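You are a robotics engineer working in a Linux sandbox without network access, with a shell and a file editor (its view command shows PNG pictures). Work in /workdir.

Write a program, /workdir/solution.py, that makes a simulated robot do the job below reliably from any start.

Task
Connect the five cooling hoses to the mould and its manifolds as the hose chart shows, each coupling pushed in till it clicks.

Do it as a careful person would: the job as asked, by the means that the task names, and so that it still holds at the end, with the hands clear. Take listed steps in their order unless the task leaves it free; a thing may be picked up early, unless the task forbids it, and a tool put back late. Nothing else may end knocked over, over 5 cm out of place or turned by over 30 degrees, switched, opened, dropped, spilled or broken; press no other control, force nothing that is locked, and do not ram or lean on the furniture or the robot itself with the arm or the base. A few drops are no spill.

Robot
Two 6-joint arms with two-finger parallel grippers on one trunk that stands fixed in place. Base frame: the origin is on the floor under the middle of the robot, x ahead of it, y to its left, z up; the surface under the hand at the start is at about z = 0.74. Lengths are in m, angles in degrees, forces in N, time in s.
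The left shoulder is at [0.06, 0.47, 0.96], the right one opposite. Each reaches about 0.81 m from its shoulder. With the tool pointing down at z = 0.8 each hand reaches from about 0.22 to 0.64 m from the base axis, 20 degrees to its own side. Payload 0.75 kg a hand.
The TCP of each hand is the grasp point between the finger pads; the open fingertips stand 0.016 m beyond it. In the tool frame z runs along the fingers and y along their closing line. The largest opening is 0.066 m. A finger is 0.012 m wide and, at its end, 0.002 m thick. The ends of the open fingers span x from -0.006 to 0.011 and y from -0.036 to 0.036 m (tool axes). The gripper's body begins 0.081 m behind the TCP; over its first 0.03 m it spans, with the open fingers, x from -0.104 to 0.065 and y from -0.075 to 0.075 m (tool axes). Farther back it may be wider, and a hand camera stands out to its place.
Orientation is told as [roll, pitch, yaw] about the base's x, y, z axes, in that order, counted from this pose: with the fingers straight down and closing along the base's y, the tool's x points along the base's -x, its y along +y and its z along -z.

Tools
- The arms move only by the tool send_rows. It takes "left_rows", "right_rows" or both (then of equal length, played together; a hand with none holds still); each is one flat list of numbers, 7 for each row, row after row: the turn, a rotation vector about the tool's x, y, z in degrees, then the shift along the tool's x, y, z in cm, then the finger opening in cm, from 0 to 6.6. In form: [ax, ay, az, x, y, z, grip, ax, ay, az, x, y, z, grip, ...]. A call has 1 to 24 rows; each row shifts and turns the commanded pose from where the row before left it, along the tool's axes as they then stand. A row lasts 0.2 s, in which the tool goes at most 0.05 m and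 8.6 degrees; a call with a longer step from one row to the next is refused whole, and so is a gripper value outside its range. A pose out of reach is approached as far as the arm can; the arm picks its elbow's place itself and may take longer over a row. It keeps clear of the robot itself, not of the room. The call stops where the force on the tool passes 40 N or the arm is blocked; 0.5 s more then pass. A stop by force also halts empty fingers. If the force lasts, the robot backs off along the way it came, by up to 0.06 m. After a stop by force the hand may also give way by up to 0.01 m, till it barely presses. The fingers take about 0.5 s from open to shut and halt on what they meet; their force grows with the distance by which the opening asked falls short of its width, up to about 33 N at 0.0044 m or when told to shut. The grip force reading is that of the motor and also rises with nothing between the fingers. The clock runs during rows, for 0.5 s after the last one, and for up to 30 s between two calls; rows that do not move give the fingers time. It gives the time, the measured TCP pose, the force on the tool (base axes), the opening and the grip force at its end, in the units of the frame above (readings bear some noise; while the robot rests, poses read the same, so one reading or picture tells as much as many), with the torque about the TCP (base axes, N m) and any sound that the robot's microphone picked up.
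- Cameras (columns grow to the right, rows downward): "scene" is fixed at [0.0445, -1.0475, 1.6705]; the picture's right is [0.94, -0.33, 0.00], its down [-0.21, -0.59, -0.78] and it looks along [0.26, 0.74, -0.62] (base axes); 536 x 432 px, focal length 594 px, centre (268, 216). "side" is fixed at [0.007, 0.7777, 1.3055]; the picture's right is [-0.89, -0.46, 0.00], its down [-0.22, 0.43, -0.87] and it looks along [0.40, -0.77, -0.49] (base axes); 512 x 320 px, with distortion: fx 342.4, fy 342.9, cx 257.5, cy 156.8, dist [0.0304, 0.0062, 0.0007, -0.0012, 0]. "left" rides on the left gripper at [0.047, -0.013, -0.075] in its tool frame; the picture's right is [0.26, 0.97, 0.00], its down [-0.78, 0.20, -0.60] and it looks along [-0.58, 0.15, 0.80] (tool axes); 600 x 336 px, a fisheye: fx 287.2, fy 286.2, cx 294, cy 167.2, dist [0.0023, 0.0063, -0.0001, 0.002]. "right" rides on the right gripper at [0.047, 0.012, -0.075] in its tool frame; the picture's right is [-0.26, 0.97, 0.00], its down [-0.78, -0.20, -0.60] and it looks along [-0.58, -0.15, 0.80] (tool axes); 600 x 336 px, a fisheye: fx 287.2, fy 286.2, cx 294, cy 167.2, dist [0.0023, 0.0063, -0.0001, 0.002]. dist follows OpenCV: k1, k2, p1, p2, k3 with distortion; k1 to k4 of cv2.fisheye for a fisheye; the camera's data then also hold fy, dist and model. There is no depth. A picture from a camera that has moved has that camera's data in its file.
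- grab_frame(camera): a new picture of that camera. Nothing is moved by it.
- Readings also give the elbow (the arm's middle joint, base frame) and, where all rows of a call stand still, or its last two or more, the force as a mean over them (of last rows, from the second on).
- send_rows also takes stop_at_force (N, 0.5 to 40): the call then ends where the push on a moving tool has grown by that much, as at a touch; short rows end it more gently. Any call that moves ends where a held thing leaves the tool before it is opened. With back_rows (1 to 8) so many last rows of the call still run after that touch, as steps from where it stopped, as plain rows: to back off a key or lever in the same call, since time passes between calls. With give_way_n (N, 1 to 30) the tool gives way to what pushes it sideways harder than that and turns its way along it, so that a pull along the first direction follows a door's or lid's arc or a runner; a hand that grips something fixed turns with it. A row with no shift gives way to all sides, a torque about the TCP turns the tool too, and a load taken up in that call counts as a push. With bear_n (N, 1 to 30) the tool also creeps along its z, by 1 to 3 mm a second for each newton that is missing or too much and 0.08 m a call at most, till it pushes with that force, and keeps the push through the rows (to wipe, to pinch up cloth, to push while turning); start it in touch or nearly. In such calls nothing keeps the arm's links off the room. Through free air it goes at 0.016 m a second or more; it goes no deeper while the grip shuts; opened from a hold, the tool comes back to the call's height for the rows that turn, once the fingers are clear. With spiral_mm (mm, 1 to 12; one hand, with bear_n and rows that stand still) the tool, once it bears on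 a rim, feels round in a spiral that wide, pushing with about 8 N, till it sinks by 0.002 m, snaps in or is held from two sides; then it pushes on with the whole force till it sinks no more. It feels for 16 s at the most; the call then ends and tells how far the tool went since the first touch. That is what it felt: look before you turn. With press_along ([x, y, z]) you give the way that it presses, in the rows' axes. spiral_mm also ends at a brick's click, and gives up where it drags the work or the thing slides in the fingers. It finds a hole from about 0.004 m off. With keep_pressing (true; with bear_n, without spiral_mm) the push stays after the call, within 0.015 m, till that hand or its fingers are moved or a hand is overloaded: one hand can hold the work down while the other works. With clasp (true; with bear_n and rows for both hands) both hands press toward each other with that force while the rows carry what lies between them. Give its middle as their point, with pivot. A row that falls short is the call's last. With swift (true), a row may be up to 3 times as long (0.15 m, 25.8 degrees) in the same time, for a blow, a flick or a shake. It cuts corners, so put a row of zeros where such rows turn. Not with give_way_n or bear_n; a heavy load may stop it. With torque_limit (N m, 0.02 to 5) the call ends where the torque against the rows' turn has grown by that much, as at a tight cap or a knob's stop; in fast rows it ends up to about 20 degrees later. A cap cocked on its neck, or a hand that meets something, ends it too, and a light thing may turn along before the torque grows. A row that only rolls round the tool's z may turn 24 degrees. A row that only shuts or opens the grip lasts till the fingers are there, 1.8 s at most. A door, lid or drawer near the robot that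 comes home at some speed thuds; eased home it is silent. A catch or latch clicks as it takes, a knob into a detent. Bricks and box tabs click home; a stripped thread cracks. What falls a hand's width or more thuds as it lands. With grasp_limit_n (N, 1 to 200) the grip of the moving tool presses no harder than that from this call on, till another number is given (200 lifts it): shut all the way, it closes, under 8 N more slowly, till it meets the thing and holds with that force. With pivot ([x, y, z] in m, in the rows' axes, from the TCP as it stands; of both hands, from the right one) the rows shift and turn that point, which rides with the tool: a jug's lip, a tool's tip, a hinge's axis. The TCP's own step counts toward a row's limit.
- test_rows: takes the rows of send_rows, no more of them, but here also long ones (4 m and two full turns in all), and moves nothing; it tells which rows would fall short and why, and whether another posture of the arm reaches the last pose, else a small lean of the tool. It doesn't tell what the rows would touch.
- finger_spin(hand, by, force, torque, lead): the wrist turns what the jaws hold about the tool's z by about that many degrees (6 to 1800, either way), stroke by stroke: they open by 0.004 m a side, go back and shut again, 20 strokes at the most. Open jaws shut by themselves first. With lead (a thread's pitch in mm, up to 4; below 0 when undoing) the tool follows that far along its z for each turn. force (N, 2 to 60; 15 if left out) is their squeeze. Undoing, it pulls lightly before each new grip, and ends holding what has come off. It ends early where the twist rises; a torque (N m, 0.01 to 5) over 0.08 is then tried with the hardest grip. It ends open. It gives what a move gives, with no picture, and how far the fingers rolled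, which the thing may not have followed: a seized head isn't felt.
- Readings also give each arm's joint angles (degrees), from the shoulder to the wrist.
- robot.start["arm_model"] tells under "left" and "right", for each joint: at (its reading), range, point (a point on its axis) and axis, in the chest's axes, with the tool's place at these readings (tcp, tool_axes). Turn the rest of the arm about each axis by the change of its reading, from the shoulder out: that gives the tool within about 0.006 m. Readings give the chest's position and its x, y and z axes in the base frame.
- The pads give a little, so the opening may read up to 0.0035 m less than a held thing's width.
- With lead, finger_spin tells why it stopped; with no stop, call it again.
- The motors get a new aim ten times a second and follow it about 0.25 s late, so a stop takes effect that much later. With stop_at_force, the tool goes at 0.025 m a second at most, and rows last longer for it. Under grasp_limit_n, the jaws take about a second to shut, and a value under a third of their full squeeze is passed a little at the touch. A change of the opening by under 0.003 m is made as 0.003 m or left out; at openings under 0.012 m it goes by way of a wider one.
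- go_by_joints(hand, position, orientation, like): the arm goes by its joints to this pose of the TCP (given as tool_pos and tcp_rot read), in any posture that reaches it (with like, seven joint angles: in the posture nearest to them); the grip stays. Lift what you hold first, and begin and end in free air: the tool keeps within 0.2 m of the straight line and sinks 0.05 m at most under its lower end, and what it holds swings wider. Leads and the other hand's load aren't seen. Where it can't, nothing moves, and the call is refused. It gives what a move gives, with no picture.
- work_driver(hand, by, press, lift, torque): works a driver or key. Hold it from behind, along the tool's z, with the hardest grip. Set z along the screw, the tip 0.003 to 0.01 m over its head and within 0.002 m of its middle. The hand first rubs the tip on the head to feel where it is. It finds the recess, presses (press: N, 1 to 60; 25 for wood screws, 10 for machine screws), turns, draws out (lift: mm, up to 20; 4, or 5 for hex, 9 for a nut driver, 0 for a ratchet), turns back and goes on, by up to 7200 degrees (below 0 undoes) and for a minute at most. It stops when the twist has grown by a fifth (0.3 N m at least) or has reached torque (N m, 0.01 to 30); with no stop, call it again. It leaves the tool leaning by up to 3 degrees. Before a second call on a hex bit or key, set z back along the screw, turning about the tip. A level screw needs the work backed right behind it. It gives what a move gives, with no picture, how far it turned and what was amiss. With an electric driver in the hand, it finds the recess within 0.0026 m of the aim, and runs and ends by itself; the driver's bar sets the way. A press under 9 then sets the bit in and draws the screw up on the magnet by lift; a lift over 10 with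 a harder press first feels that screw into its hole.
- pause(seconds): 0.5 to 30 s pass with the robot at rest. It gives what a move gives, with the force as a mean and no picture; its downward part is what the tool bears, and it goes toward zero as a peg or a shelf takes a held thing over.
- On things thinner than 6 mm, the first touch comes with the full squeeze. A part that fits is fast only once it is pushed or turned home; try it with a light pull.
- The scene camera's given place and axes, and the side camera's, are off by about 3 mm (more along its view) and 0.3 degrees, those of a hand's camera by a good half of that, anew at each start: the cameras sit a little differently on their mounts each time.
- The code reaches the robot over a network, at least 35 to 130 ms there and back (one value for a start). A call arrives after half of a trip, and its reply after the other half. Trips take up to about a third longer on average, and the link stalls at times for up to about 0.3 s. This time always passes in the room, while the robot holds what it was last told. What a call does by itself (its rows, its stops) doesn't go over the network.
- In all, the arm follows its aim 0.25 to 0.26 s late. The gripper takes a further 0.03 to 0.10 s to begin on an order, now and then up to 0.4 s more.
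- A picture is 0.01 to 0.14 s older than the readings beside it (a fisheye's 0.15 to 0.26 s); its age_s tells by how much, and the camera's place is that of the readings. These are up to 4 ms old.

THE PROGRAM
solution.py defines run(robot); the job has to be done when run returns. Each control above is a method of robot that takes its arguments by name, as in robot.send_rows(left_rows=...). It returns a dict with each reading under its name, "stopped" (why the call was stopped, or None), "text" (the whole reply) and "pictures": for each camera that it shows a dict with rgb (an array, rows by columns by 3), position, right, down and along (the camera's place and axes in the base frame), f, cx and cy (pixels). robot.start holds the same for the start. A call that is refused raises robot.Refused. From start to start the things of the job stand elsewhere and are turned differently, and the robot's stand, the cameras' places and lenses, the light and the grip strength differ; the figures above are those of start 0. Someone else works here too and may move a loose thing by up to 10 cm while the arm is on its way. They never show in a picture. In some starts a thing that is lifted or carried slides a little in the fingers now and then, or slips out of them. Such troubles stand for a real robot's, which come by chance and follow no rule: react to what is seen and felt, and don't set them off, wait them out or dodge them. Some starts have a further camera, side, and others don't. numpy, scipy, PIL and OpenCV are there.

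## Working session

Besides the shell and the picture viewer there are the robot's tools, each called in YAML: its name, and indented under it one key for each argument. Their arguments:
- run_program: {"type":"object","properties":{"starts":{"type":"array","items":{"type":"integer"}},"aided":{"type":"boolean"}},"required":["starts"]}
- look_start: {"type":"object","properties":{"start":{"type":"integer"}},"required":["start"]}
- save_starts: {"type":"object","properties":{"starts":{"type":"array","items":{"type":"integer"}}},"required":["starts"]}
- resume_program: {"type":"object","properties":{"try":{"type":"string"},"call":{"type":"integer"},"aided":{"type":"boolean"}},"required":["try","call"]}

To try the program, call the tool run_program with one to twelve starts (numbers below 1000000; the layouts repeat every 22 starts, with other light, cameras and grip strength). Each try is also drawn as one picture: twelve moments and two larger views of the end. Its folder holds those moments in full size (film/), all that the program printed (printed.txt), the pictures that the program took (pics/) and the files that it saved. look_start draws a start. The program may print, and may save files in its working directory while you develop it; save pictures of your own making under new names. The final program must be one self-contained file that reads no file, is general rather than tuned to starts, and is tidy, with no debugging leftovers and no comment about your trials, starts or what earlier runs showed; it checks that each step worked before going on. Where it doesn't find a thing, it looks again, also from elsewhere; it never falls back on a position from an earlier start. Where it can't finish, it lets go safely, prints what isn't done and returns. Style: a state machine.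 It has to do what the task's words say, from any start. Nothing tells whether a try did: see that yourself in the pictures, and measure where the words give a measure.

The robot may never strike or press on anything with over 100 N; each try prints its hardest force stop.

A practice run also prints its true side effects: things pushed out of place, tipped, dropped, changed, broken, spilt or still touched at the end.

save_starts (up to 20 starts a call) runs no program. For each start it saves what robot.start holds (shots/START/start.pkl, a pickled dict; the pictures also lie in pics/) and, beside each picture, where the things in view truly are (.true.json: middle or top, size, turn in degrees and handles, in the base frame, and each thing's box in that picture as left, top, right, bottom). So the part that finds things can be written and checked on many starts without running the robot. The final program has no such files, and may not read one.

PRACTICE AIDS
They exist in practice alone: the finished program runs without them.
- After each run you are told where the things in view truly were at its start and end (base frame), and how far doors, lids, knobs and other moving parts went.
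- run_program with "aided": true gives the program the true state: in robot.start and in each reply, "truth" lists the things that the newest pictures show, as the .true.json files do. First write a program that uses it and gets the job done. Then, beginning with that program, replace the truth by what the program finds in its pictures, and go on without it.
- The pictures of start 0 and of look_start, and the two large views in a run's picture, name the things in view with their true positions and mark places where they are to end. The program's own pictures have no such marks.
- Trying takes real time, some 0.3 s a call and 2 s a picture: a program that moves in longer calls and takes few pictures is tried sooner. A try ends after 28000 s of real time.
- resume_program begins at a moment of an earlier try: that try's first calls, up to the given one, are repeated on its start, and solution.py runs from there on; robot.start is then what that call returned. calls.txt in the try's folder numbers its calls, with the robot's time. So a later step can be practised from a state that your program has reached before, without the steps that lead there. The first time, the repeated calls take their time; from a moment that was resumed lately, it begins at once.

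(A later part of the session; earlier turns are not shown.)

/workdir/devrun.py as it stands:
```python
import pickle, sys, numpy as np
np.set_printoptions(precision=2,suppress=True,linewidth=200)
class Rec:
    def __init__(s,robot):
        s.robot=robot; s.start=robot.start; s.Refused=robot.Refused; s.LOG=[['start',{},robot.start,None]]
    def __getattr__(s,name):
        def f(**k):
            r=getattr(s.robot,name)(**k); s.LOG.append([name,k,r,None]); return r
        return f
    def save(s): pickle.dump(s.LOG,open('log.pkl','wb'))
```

View /workdir/tmp/a.png

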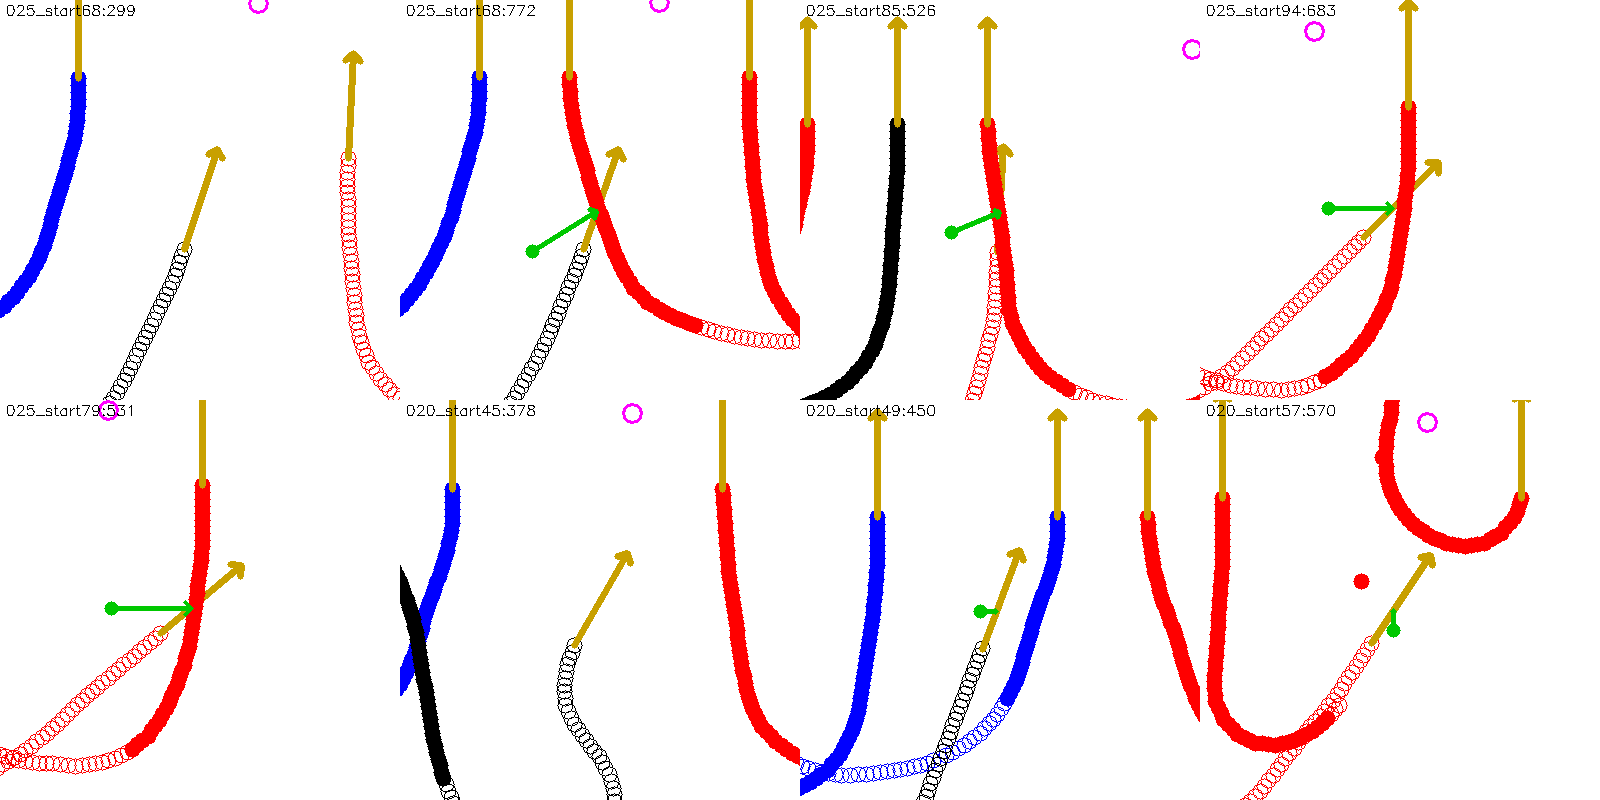

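```bash
cd /workdir; ls; wc -l src/*.py; cat build.py; cat stub.py; cat harness.py
```

```text
RESUME
__pycache__
an1.py
an10.py
an11.py
an12.py
an13.py
an14.py
an15.py
an16.py
an17.py
an18.py
an19.py
an2.py
an20.py
an3.py
an4.py
an5.py
an6.py
an7.py
an8.py
an9.py
build.py
bundle.py
bundle2.py
bundle3.py
cam.py
dev.py
devrun.py
ex.py
exp.py
fallback_final.py
final.py
harness.py
hv.py
kin.py
lay.py
lg.py
mkheld.py
nt.sh
pics
prog.py
pu.py
pv.py
reach.py
rec.py
rig0.py
runs
shots
solution.py
src
src_v1
src_v2
start0
stub.py
sv.py
sv2.py
t1.py
t10.py
t11.py
t12.py
t13.py
t14.py
t15.py
t16.py
t17.py
t18.py
t19.py
t2.py
t3.py
t4.py
t5.py
t6.py
t7.py
t8.py
t9.py
tmp
util.py
   69 src/a_geometry.py
  170 src/b_camera.py
  150 src/c_mould.py
  127 src/d_arm.py
  255 src/e_coupling.py
  100 src/f_hose.py
  163 src/g_hand.py
  255 src/h_plan.py
  434 src/i_job.py
 1723 total
import glob,re
def build():
    s='\n\n'.join(open(f).read().rstrip('\n')+'\n' for f in sorted(glob.glob('/workdir/src/*.py')))
    open('/workdir/prog.py','w').write(s+'\n\nnote=snapshot=lambda *a,**k:None\n')
    open('/workdir/final.py','w').write(''.join(l for l in s.splitlines(True) if not l.rstrip().endswith('#DBG')))
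if __name__=='__main__': build()
import sys; sys.path.insert(0,'/workdir')
from harness import run
import sys,time,pickle,traceback,os,shutil,copy; sys.path.insert(0,'/workdir')
import numpy as np, cv2
import prog
from devrun import Rec
import rec
np.set_printoptions(precision=1,suppress=True,linewidth=200)
class P(pickle.Pickler):
    def persistent_id(s,o): return 'robot' if isinstance(o,Rec) else None
def restore(path,R):
    class U(pickle.Unpickler):
        def persistent_load(s,i): return R
    return U(open(path,'rb')).load()
def run(robot,resume=None,script=None,echo=False):
    """resume=(try,call)"""
    R=Rec(robot); f=open('notes.txt','w'); n=[0]; base=resume[1] if resume else 0; box={}
    call=lambda:base+len(R.LOG)-1
    os.makedirs('states',exist_ok=True)
    def note(*a):
        t=['[%d]'%call(),*[np.array2string(x,precision=3) if isinstance(x,np.ndarray) and abs(np.linalg.norm(x)-1)<1e-6 else x for x in a]]
        print(*t,file=f); f.flush()
        if echo: print(*t)
        if a[0]=='--' and not os.path.exists('states/%d.pkl'%call()):
            with open('states/%d.pkl'%call(),'wb') as g: P(g).dump((box['job'],a[1]))
    def snapshot(job,views,C):
        n[0]+=1; im=rec.draw(views,C,job.hoses,S=760); cv2.putText(im,'%d call %d'%(n[0],call()),(5,15),0,0.5,(0,255,0))
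        cv2.imwrite('survey%02d.png'%n[0],im[...,::-1])
        pickle.dump(dict(views=[(v.rgb,v.side,v.opening,v.focal,v.centre,v.dist,v.pose.R,v.pose.p,[h.white for h in job.hands if h.side==v.side][0]) for v in views],clicked=set(job.latched),
            hoses=[(h.colour,h.path,[(c.middle,c.axis,c.port) for c in h.ends]) for h in job.hoses]),open('survey%02d.pkl'%n[0],'wb'))
    prog.note,prog.snapshot=note,snapshot
    def pr(*a):
        note('PRINT',*a)
        if not echo: print('[%d]'%call(),*[str(x)[:110] for x in a])
    prog.print=pr
    t=time.time()
    try:
        if resume:
            job,state=restore('/workdir/runs/%s/states/%d.pkl'%resume,R)
            for k,v in vars(prog.Job.__new__(prog.Job)).items(): job.__dict__.setdefault(k,v)
            box['job']=job
            job.__dict__.setdefault('not_snug',set())
            for h in job.hands: h.__dict__.setdefault('sounds',[])
            if script: script(job)
            else: job.resume_at=state; job.run()
        else:
            job=box['job']=prog.Job(R); job.run()
    except Exception: note(traceback.format_exc()); print(traceback.format_exc()[-600:])
    finally:
        if not isinstance(robot,Fake): R.save()
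        print('real %.0f s'%(time.time()-t))
class Fake:
    class Refused(Exception): pass
    def __init__(s,path): s.L=pickle.load(open(path,'rb')); s.start=s.L[0][2]; s.i=0
    def __getattr__(s,name):
        def f(**k):
            s.i+=1; assert s.L[s.i][0]==name,(s.i,name); return s.L[s.i][2]
        return f
if __name__=='__main__':
    os.chdir('runs/'+sys.argv[1]); run(Fake('log.pkl'))
```

```bash
cd /workdir; cat src/h_plan.py
```

```text
# ---------------------------------------------------------------- choosing the next move

CHART = {"blue": (("A", "1"), ("B", "3")), "black": (("2", "5"),), "red": (("4", "C"), ("6", "D"))}
PORT_COLOUR = {port: colour for colour, pairs in CHART.items() for pair in pairs for port in pair}
PARTNER = {a: b for pairs in CHART.values() for pair in pairs for a, b in (pair, pair[::-1])}
PINCH = np.array([0.0035, 0, 0.0115])


def frame_along(axis):
    across = unit(np.cross(Z, axis))
    return np.array([axis, across, np.cross(axis, across)]).T


class Grip:
    """A way to take a coupling: how far the tool leans back and aside (degrees), where it pinches, how wide it opens."""

    def __init__(self, lean=25, roll=0, place=-0.006, opening=0.034):
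        self.lean, self.roll, self.place, self.opening = lean, roll, place, opening

    def pose(self, coupling):
        R = frame_along(coupling.axis) @ rotation(math.radians(self.roll) * X) @ tool_axes(0, -self.lean, 0)
        return Pose(R, coupling.at(self.place) - 0.001 * Z - R @ PINCH)

    def held(self, colour):
        coupling = Coupling(colour, np.zeros(3), X)
        return coupling.moved(self.pose(coupling).inverse())


def presenting(held, tip, roll, way=X):
    """The tool's pose that points the held coupling this way, with its tip at this place."""
    across = unit(Y - (Y @ held.axis) * held.axis)
    R = frame_along(way) @ rotation(math.radians(roll) * X) @ np.array([held.axis, across, np.cross(held.axis, across)])
    return Pose(R, tip - R @ held.at(NOSE_TIP))


def finely(path, count=3):
    marks = np.linspace(0, len(path) - 1, count * (len(path) - 1) + 1)
    return np.stack([np.interp(marks, np.arange(len(path)), column) for column in path.T], 1)


def beads(points, radius):
    return np.c_[points, np.full(len(points), radius)]


def coupling_beads(coupling):
    return np.concatenate([beads(coupling.at(np.arange(-0.012, 0.01, 0.004)), SLEEVE_RADIUS),
                           beads(coupling.at(np.array([-0.024, -0.02, -0.016, 0.014, 0.018, 0.022])), FERRULE_RADIUS)])


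def hindrance(grip, coupling, others):
    """How much other things, given as beads, are in the way of the grip; 1 or more may well spoil it.

    What a port holds is firm; a hose that hangs above the coupling can be pushed aside.
    """
    others = others[np.linalg.norm(others[:, :2] - coupling.middle[:2], axis=1) < 0.09]
    if not len(others):
        return 0.0
    x, y, z = grip.pose(coupling).inverse()(others[:, :3]).T
    radius, behind, beyond = others[:, 3], np.maximum(FINGER_END - z, 0), np.maximum(z - FINGER_END, 0)
    firm = np.clip((others[:, 0] + 0.08) / 0.03, 0, 1) * (others[:, 2] > PORT_HEIGHT - 0.012)
    off = np.maximum(np.maximum(FINGER_FRONT + 0.47 * -behind - x, x - FINGER_BACK - FINGER_BACK_EDGE[0] * behind), 0)
    past_tip = np.maximum(np.abs(y) - grip.opening / 2 - FINGER_THICKNESS, 0)
    past_side = np.maximum(past_tip - 0.35 * behind, 0)
    caught = np.clip((radius + 0.003 - np.sqrt(off ** 2 + past_tip ** 2 + beyond ** 2)) / 0.005, 0, 1.5)
    pushed = np.maximum(radius + 0.001 + 0.001 * firm - np.sqrt(off ** 2 + past_side ** 2 + beyond ** 2), 0) / 0.012
    caught *= np.interp(others[:, 2] - coupling.middle[2], (0.012, 0.022), (1.0, 0.35))
    return float(caught.max() + (pushed * (np.where(radius > HOSE_RADIUS, 1.0, 0.3) + 4 * firm)).max())


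def meets_mould(pose, opening):
    """Whether the fingers would touch the mould or a manifold, or the gripper's body these or what sticks out of their ports."""
    fingers = [(x, side * (opening / 2 + FINGER_THICKNESS + 0.42 * behind), FINGER_END - behind) for side in (1, -1)
               for behind in np.arange(0, 0.091, 0.015) for x in (FINGER_FRONT - 0.36 * behind, FINGER_BACK + 0.21 * behind)]
    body = combinations_of(np.linspace(-0.104, 0.065, 14), np.linspace(-0.075, 0.075, 11), [-0.081])

    def within(points, front, top):
        x, y, z = pose(points).T
        return bool(np.any((np.abs(y) < MANIFOLD_Y + MANIFOLD_HALF_WIDTH + 0.004) & (z < top + 0.005) & (x > front - 0.003)))

    return within(np.r_[fingers, body], 0, MOULD_TOP) or within(body, -0.048, PORT_HEIGHT + SLEEVE_RADIUS)


def hose_between(a, b):
    """Roughly the curve of a hose whose ends are these couplings."""
    share = np.linspace(0, 1, 37)[:, None]
    for handle in np.arange(0.03, 0.3, 0.01):
        points = a.at(TAIL), a.at(TAIL - handle), b.at(TAIL - handle), b.at(TAIL)
        path = sum(weight * share ** k * (1 - share) ** (3 - k) * points[k] for k, weight in enumerate((1, 3, 3, 1)))
        if np.linalg.norm(np.diff(path, axis=0), axis=1).sum() > HOSE_LENGTH:
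            break
    return finely(path)


def covering(path, coupling):
    """How much a hose along this path would be in the way of the coupling, from 0 to 1."""
    nearest = np.linalg.norm(path[:, None, :2] - coupling.at(np.array([-0.02, -0.006, 0.008]))[:, :2], axis=-1).min()
    return float(np.clip((0.036 - nearest) / 0.022, 0, 1))


def beneath(port, coupling):
    """How much a coupling plugged into this port would bar the fingers from this loose one, from 0 to 1."""
    x, y, _ = coupling.at(-0.006)
    return float(np.clip((0.044 - abs(y - PORT_Y[port])) / 0.01, 0, 1) * np.clip((x + 0.09) / 0.025, 0, 1))


def things_round(hoses, end):
    """Beads for all couplings and hoses, but for this coupling and the start of its hose."""
    return np.concatenate([coupling_beads(other) for hose in hoses for other in hose.ends if other is not end] +
                          [beads(finely(hose.path_from(end)[4:] if end in hose.ends else hose.path), HOSE_RADIUS) for hose in hoses])


class Move:
    """A hand takes a hose's end with a grip, bound for a port. With no roll for that port it only lays it down on the way."""

    def __init__(self, cost, hose, end, port, hand, grip, roll):
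        self.cost, self.hose, self.end, self.port, self.hand, self.grip, self.roll = cost, hose, end, port, hand, grip, roll


class Planner:
    """Chooses which loose coupling goes to which port next, by which hand and with which grip."""

    LEANS = (25, 17, 9, 31, 0)

    def __init__(self, hands):
        self.hands, self.approaches, self.setbacks = hands, {}, []

    def approach(self, hand, port, lean):
        """The cost of pushing into the port with this lean, and the best roll for it; far aside of its shoulder an arm is soft."""
        key = hand.side, port, lean
        if key not in self.approaches:
            held, sign, options = Grip(lean).held("blue"), -1 if hand.side == "left" else 1, [(np.inf, None)]
            lever = abs(hand.calibration.base.inverse()(port_mouth(port))[1] - hand.chain.points[0][1])
            for roll in (0, 8, 16, 24) if lever < 0.53 and lean > 0 else ():
                ease = hand.ease_of(*(presenting(held, port_mouth(port) + depth * X, sign * roll) for depth in (0.02, -0.04)))
                if ease > 6:
                    options.append((6 * max(0.0, lever - 0.38) + 0.02 * roll + 0.03 * max(0, 22 - ease), sign * roll))
            self.approaches[key] = min(options)
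        return self.approaches[key]

    def grips(self, hand, coupling, others):
        """For each lean that the hand can reach, the best grip and its cost."""
        sign = -1 if hand.side == "left" else 1
        for lean in self.LEANS:
            for roll in (0, 8 * sign):
                plain = Grip(lean, roll).pose(coupling)
                ease = hand.ease_of(plain, plain.shifted(0.07 * Z))
                if ease > 6:
                    options = [Grip(lean, roll, place, opening) for place in (-0.006, -0.010, -0.002) for opening in (0.034, 0.028, 0.0235)]
                    costs = {grip: 1.5 * hindrance(grip, coupling, others) + 30 * (0.034 - grip.opening) + 22 * abs(grip.place + 0.006)
                             for grip in options if not meets_mould(grip.pose(coupling), grip.opening)}
                    if costs:
                        grip = min(costs, key=costs.get)
                        yield costs[grip] + 0.02 * abs(lean - 22) + 0.03 * abs(roll) + 0.03 * max(0, 15 - ease), grip
                    break

    def ways(self, hose, end, ports, others):
        """The cheapest move of this end toward each of the ports."""
        best = {}
        for hand in self.hands:
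            for cost, grip in self.grips(hand, end, others):
                cost += sum(0.3 + 0.4 * (side == hand.side) + 0.3 * (lean == grip.lean)
                            for place, side, lean in self.setbacks if np.linalg.norm(place - end.middle) < 0.02)
                for port in ports:
                    further, roll = self.approach(hand, port, grip.lean)
                    move = Move(cost + (2.0 if roll is None else further), hose, end, port, hand, grip, roll)
                    best[port] = min(best.get(port, move), move, key=lambda m: m.cost)
        return best

    @staticmethod
    def way_in(move, hoses):
        """Where hoses hang near the move's coupling: how far off it the shut fingers best go down between them. Else None."""
        end, others = move.end, things_round(hoses, move.end)
        hanging = others[others[:, 2] > end.middle[2] + 0.01, :2]
        body, behind, ahead = end.at(np.arange(-0.02, 0.026, 0.005)), move.hose.path_from(end)[6], port_mouth(move.port) - 0.05 * X
        shut = Grip(move.grip.lean, move.grip.roll, move.grip.place, 0.0)

        def nearness(points, near, far):
            return np.interp(np.linalg.norm(points[:, None, :2] - hanging, axis=-1).min(initial=1.0), (near, far), (1, 0))

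        def cost(offset):
            there = end.plus(np.r_[offset, 0, 0, 0])
            pinch = there.at(shut.place)
            crossings = 0.6 * nearness(np.linspace(behind, pinch, 60), 0.002, 0.004) + 0.25 * nearness(np.linspace(pinch, ahead, 120), 0.002, 0.004)
            return 3 * nearness(pinch[None], 0.008, 0.016) + 0.7 * nearness(body + offset, 0.008, 0.018) + crossings + \
                12 * np.linalg.norm(offset) + hindrance(shut, there, others) + 9 * meets_mould(shut.pose(there), 0.0)

        if end.port or not nearness(body, 0.0, 0.03):
            return None
        offsets = sorted(combinations_of(np.arange(-0.04, 0.021, 0.01), np.arange(-0.048, 0.049, 0.008), [0]), key=cost)
        return next((offset for offset in offsets if move.hand.ease_of(shut.pose(end).shifted(offset + 0.02 * Z)) > 3), None)

    def spot_for(self, move, hoses):
        """A free place for the move's coupling from which it can be taken straight to its port, or None."""
        end, mate = move.end, move.hose.mate_of(move.end)
        rest = [hose for hose in hoses if hose is not move.hose]
        others = np.concatenate([coupling_beads(mate), *([things_round(rest, end)] if rest else [])])
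        side, spots = 1 if move.hose.turning(end) > 0 else -1, []
        for x, y, yaw in itertools.product((-0.07, -0.1, -0.13), np.arange(-0.45, 0.451, 0.025), np.radians((0, 25, -25))):
            spot = Coupling(end.colour, (x, y, LYING_HEIGHT), rotation(yaw * Z) @ X)
            span = spot.at(TAIL) - mate.at(TAIL)
            cost = hindrance(Grip(), spot, others) + 1.5 * sum(covering(hose.path, spot) for hose in rest) + 0.5 * abs(yaw)
            cost += 2 * np.linalg.norm(spot.middle - end.middle) + 15 * max(0.0, 0.07 - side * span[1])
            spots.append((cost + (40 if mate.port else 8) * max(0.0, np.linalg.norm(span) - 0.24), len(spots), spot))
        best = (np.inf, None)
        for cost, _, spot in sorted(spots)[:150]:
            pose = move.grip.pose(spot)
            if cost < best[0] and move.hand.ease_of(pose, pose.shifted(0.07 * Z)) > 6:
                onward = self.ways(move.hose, spot, [move.port], others).get(move.port)
                if onward and onward.roll is not None and cost + 0.5 * onward.cost < best[0]:
                    best = cost + 0.5 * onward.cost, spot
        return best[1]

    def moves(self, hoses, taken):
        """The possible next moves, in the order of their cost together with that of the best way on."""
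        loose = [(hose, end) for hose in hoses for end in hose.ends if end.port is None]
        ways = [self.ways(hose, end, [port for port in PORT_Y if PORT_COLOUR[port] == end.colour and port not in taken], things_round(hoses, end))
                for hose, end in loose]
        covers = {}

        def step_cost(placed, k, port):
            hose, end = loose[k]
            mate = hose.mate_of(end)
            other = mate.port or next((p for j, p in placed if loose[j][1] is mate), None)
            used = {*taken, *(p for _, p in placed)}
            if port in used or PORT_COLOUR[port] != end.colour or (PARTNER[port] != other if other else PARTNER[port] in used):
                return None
            if (k, port, other) not in covers:
                path = hose_between(coupling_in(port, end.colour), coupling_in(other, end.colour) if other else mate)
                covers[k, port, other] = [(1.7 * covering(path[:60] if c is mate else path, c) + 2.5 * beneath(port, c)) * (c is not end) for _, c in loose]
            done = {j for j, _ in placed}
            cost = sum(cover for j, cover in enumerate(covers[k, port, other]) if j not in done)
            cost += 6 * np.linalg.norm(port_mouth(port) - end.middle) ** 2
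            if not other:
                left = PORT_Y[port] > PORT_Y[PARTNER[port]]
                cost += 2.5 * (left != (hose.turning(end) > 0))
                cost += 2.0 * np.clip(((mate.at(TAIL)[1] - PORT_Y[port]) * (1 if left else -1) + 0.07) / 0.14, 0, 2)
                cost += 6 * max(0.0, np.linalg.norm(coupling_in(port, end.colour).at(TAIL) - mate.at(TAIL)) - 0.3)
                cost += 0.2 * sum(PORT_COLOUR[p] == end.colour and PARTNER[p] not in used for p in used)
            if placed:
                return cost + (0.3 * min(ways[k][port].cost, 2.5) if port in ways[k] else 2.0)
            return cost + ways[k][port].cost if port in ways[k] else None

        plans = [(0.0, ())]
        for _ in loose:
            longer = {}
            for total, placed in plans:
                for k, port in itertools.product(set(range(len(loose))) - {j for j, _ in placed}, PORT_Y):
                    cost = step_cost(placed, k, port)
                    if cost is not None:
                        plan = placed + ((k, port),)
                        key = plan[0], frozenset(plan)
                        longer[key] = min(longer.get(key, (np.inf,)), (total + cost, plan))
            plans = sorted(longer.values())[:600]
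        if plans: note("plan %.2f" % plans[0][0], " ".join("%s(%.0f,%.0f)>%s" % (loose[k][1].colour[:3], *loose[k][1].middle[:2] * 1e3, p) for k, p in plans[0][1]))  #DBG
        return [ways[k][port] for k, port in dict.fromkeys(plan[0] for _, plan in plans if plan)]
```

```bash
cd /workdir; cat src/g_hand.py
```

```text
# ---------------------------------------------------------------- moving a hand

JOINT_RANGE = np.radians([(-170, -90, 24, -150, 12, -170), (170, 67, 160, 150, 122, 170)])
WIDE_OPEN = 0.066


class Trouble(Exception):
    """A step did not work out; the job goes on from a safe state."""


def between(a, b, share):
    return a.plus(share * b.minus(a))


class Hand:
    """One arm with its gripper and camera. All poses are true poses in the mould's frame.

    A joint starts to turn only when its command leads it by its friction's play, so every move is sent with that lead.
    """

    PLAY = np.radians([0.13, 0.77, 0.40, 0.13, 0.21, 0.15])
    SAG = np.radians([0.0, -0.38, 0.15, 0.0, 0.0, 0.0])
    STIFFNESS = np.array([62.0, 300.0, 277.0, 70.0, 200.0, 50.0])

    def __init__(self, robot, side):
        self.robot, self.side = robot, side
        self.chain, self.sounds = Chain(robot.start, side), []
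        self.read(robot.start)
        self.play = -self.SAG
        self.grip = WIDE_OPEN
        self.calibration = None
        self.white = None

    def read(self, reply):
        side = self.side
        self.reported = Pose(tool_axes(*reply[side + "_tcp_rot"]), reply[side + "_tool_pos"])
        angles = np.radians(np.array(reply[side + "_joint angles"])[JOINTS])
        solved = self.chain.solve(self.reported, angles)
        self.q = angles if solved is None or np.abs(solved - angles).max() > 0.02 else solved
        self.opening, self.force = reply[side + "_opening"], np.array(reply.get(side + "_mean force", reply[side + "_ft_force"]))
        self.sounds.append(str(reply.get("heard") or ""))

    def heard(self, word, since=0):
        """Whether such a sound came with one of this hand's readings from that one on."""
        return any(word in sound for sound in self.sounds[since:])

    @property
    def pose(self):
        return self.calibration.tool(self.q)

    def look(self):
        """Takes a picture, and corrects the hand's pose by it."""
        view = View(self.robot.grab_frame(camera=self.side)["pictures"][self.side], self.side, self.opening, self.white)
        self.calibration.moved_to(self.q)
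        view.located = self.calibration.locate(view, self.q)
        return view

    def joints_at(self, pose):
        """The joint angles of the arm's usual posture at this pose, or None."""
        place = self.calibration.base.inverse() @ pose
        toward = place.p - self.chain.points[0]
        swing = -math.atan2(toward[1], toward[0])
        turn = math.remainder(swing + math.atan2(-place.R[1, 0], -place.R[0, 0]), math.tau)
        return self.calibration.joints_for(pose, np.array([swing, 0.5, 1.3, 0, 1.2, turn]))

    def ease_of(self, *poses):
        """How far, in degrees, the joints stay from their limits at these poses; below zero one is out of reach."""
        return min(-1.0 if q is None else math.degrees(min((q - JOINT_RANGE[0]).min(), (JOINT_RANGE[1] - q).min()))
                   for q in map(self.joints_at, poses))

    def reaching(self, place, q):
        """The joint angles q with the shoulder's and the elbow's changed so that the TCP is at this place."""
        q = q.copy()
        for _ in range(4):
            tool, axes, points = self.chain.links(q)
            slope = self.calibration.base.R @ np.cross(axes[:3], tool.p - points[:3]).T
            miss = place - self.calibration.tool(q).p
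            q[:3] += np.clip(np.linalg.solve(slope.T @ slope + 1e-5 * np.eye(3), slope.T @ miss), -0.3, 0.3)
        return np.clip(q, *JOINT_RANGE)

    def way_through(self, targets, pace):
        """Joint angles for each row: the TCP goes straight from target to target, gently at both ends, and the wrist turns evenly."""
        postures = [self.joints_at(target) for target in targets]
        if any(q is None for q in postures) or self.ease_of(targets[-1]) < 0:
            raise Trouble("a pose is out of the %s arm's reach" % self.side)
        corners = np.c_[[pose.p for pose in (self.pose, *targets)], np.clip([self.q, *postures], *JOINT_RANGE)]
        gaps = np.diff(corners, axis=0)
        lengths = np.maximum(np.linalg.norm(gaps[:, :3], axis=1), np.abs(gaps[:, 6:]).max(1) / 4) / pace
        marks = np.cumsum([0, *lengths + 1e-6])
        speeds = [0.5, 0.25, 0.1]
        while sum(speeds) < marks[-1]:
            speeds.insert(min(1, len(speeds) - 3), 1.0 if len(speeds) > 3 else 0.5)
        steps = np.array([np.interp(np.cumsum(speeds) / sum(speeds) * marks[-1], marks, column) for column in corners.T]).T
        return [self.reaching(step[:3], step[3:]) for step in steps]

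    def go(self, *targets, grip=None, pace=0.032):
        """Moves through the targets; an early stop is a Trouble."""
        self.grip = self.grip if grip is None else grip
        q, play, aims = self.q, self.play, []
        for goal in self.way_through(targets, pace):
            q, play = goal, np.clip(play + 12 * (goal - q), -self.PLAY, self.PLAY)
            aims.append(goal + play)
        stopped = self.command(aims)
        self.play = np.clip(self.play, -self.PLAY, self.PLAY)
        if stopped:
            raise Trouble("the %s hand was %s" % (self.side, stopped))

    def creep(self, point, goal, way):
        """Takes a point that rides with the hand on to the goal along the way, steering it only gently."""
        gap = goal - point
        forward = max(gap @ way, 0.001)
        aside = 0.6 * (gap - (gap @ way) * way)
        shift = forward * way + aside * min(1.0, 0.6 * forward / (np.linalg.norm(aside) + 1e-9))
        count = max(2, math.ceil(forward / 0.005))
        before, play = self.q, self.play
        aim = self.chain.solve(self.chain.pose(before + self.SAG + play) @ Pose(np.eye(3), self.pose.R.T @ shift), before)
        stopped = self.send([np.r_[0, 0, 0, 100 * self.pose.R.T @ shift / count]] * count)
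        self.play = np.zeros(6) if stopped or aim is None else aim - self.SAG - self.q
        return stopped

    def settle(self, point, goal):
        """Brings a point of the tool to the goal, even where a hose holds the hand back."""
        for _ in range(3):
            gap = goal - self.pose(point)
            if np.linalg.norm(gap) > 0.0025 and self.creep(self.pose(point), goal, unit(gap)):
                raise Trouble("something firm is in the %s hand's way" % self.side)

    def lead_for(self, force, point):
        """How far the joints' commands must lead them for the hand to push with this force at this point."""
        _, axes, points = self.chain.links(self.q)
        to_base = self.chain.pose(self.q) @ self.pose.inverse()
        return (np.cross(to_base(point) - points, to_base.R @ force) * axes).sum(1) / self.STIFFNESS

    def command(self, aims):
        """Sends the rows that take the joints' commands through the aims."""
        aim, rows, reached = self.chain.pose(self.q + self.SAG + self.play), [], []
        for goal in aims:
            last, aim = aim, self.chain.pose(goal + self.SAG)
            gap = aim.minus(last)
            count = int(max(np.linalg.norm(gap[:3]) / 0.048, np.linalg.norm(gap[3:]) / 0.145)) + 1
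            for k in range(count):
                axes = between(last, aim, k / count).R.T
                rows.append(np.r_[np.degrees(axes @ gap[3:]), 100 * axes @ gap[:3]] / count)
                reached.append(goal)
        for k in range(0, len(rows), 23):
            stopped = self.send(rows[k:k + 23] + [np.zeros(6)] * (k + 23 >= len(rows)))
            self.play = np.zeros(6) if stopped else reached[min(k + 22, len(rows) - 1)] - self.q
            if stopped:
                return stopped
        return None

    def send(self, rows):
        flat = [float(number) for row in rows for number in (*row, 100 * self.grip)]
        reply = self.robot.send_rows(**{self.side + "_rows": flat})
        self.read(reply)
        return reply["stopped"]

    def set_grip(self, grip):
        self.grip = grip
        return self.send([np.zeros(6)] * 3)

    def holds_coupling(self):
        return self.grip == 0 and 0.0115 < self.opening < 0.0175
```

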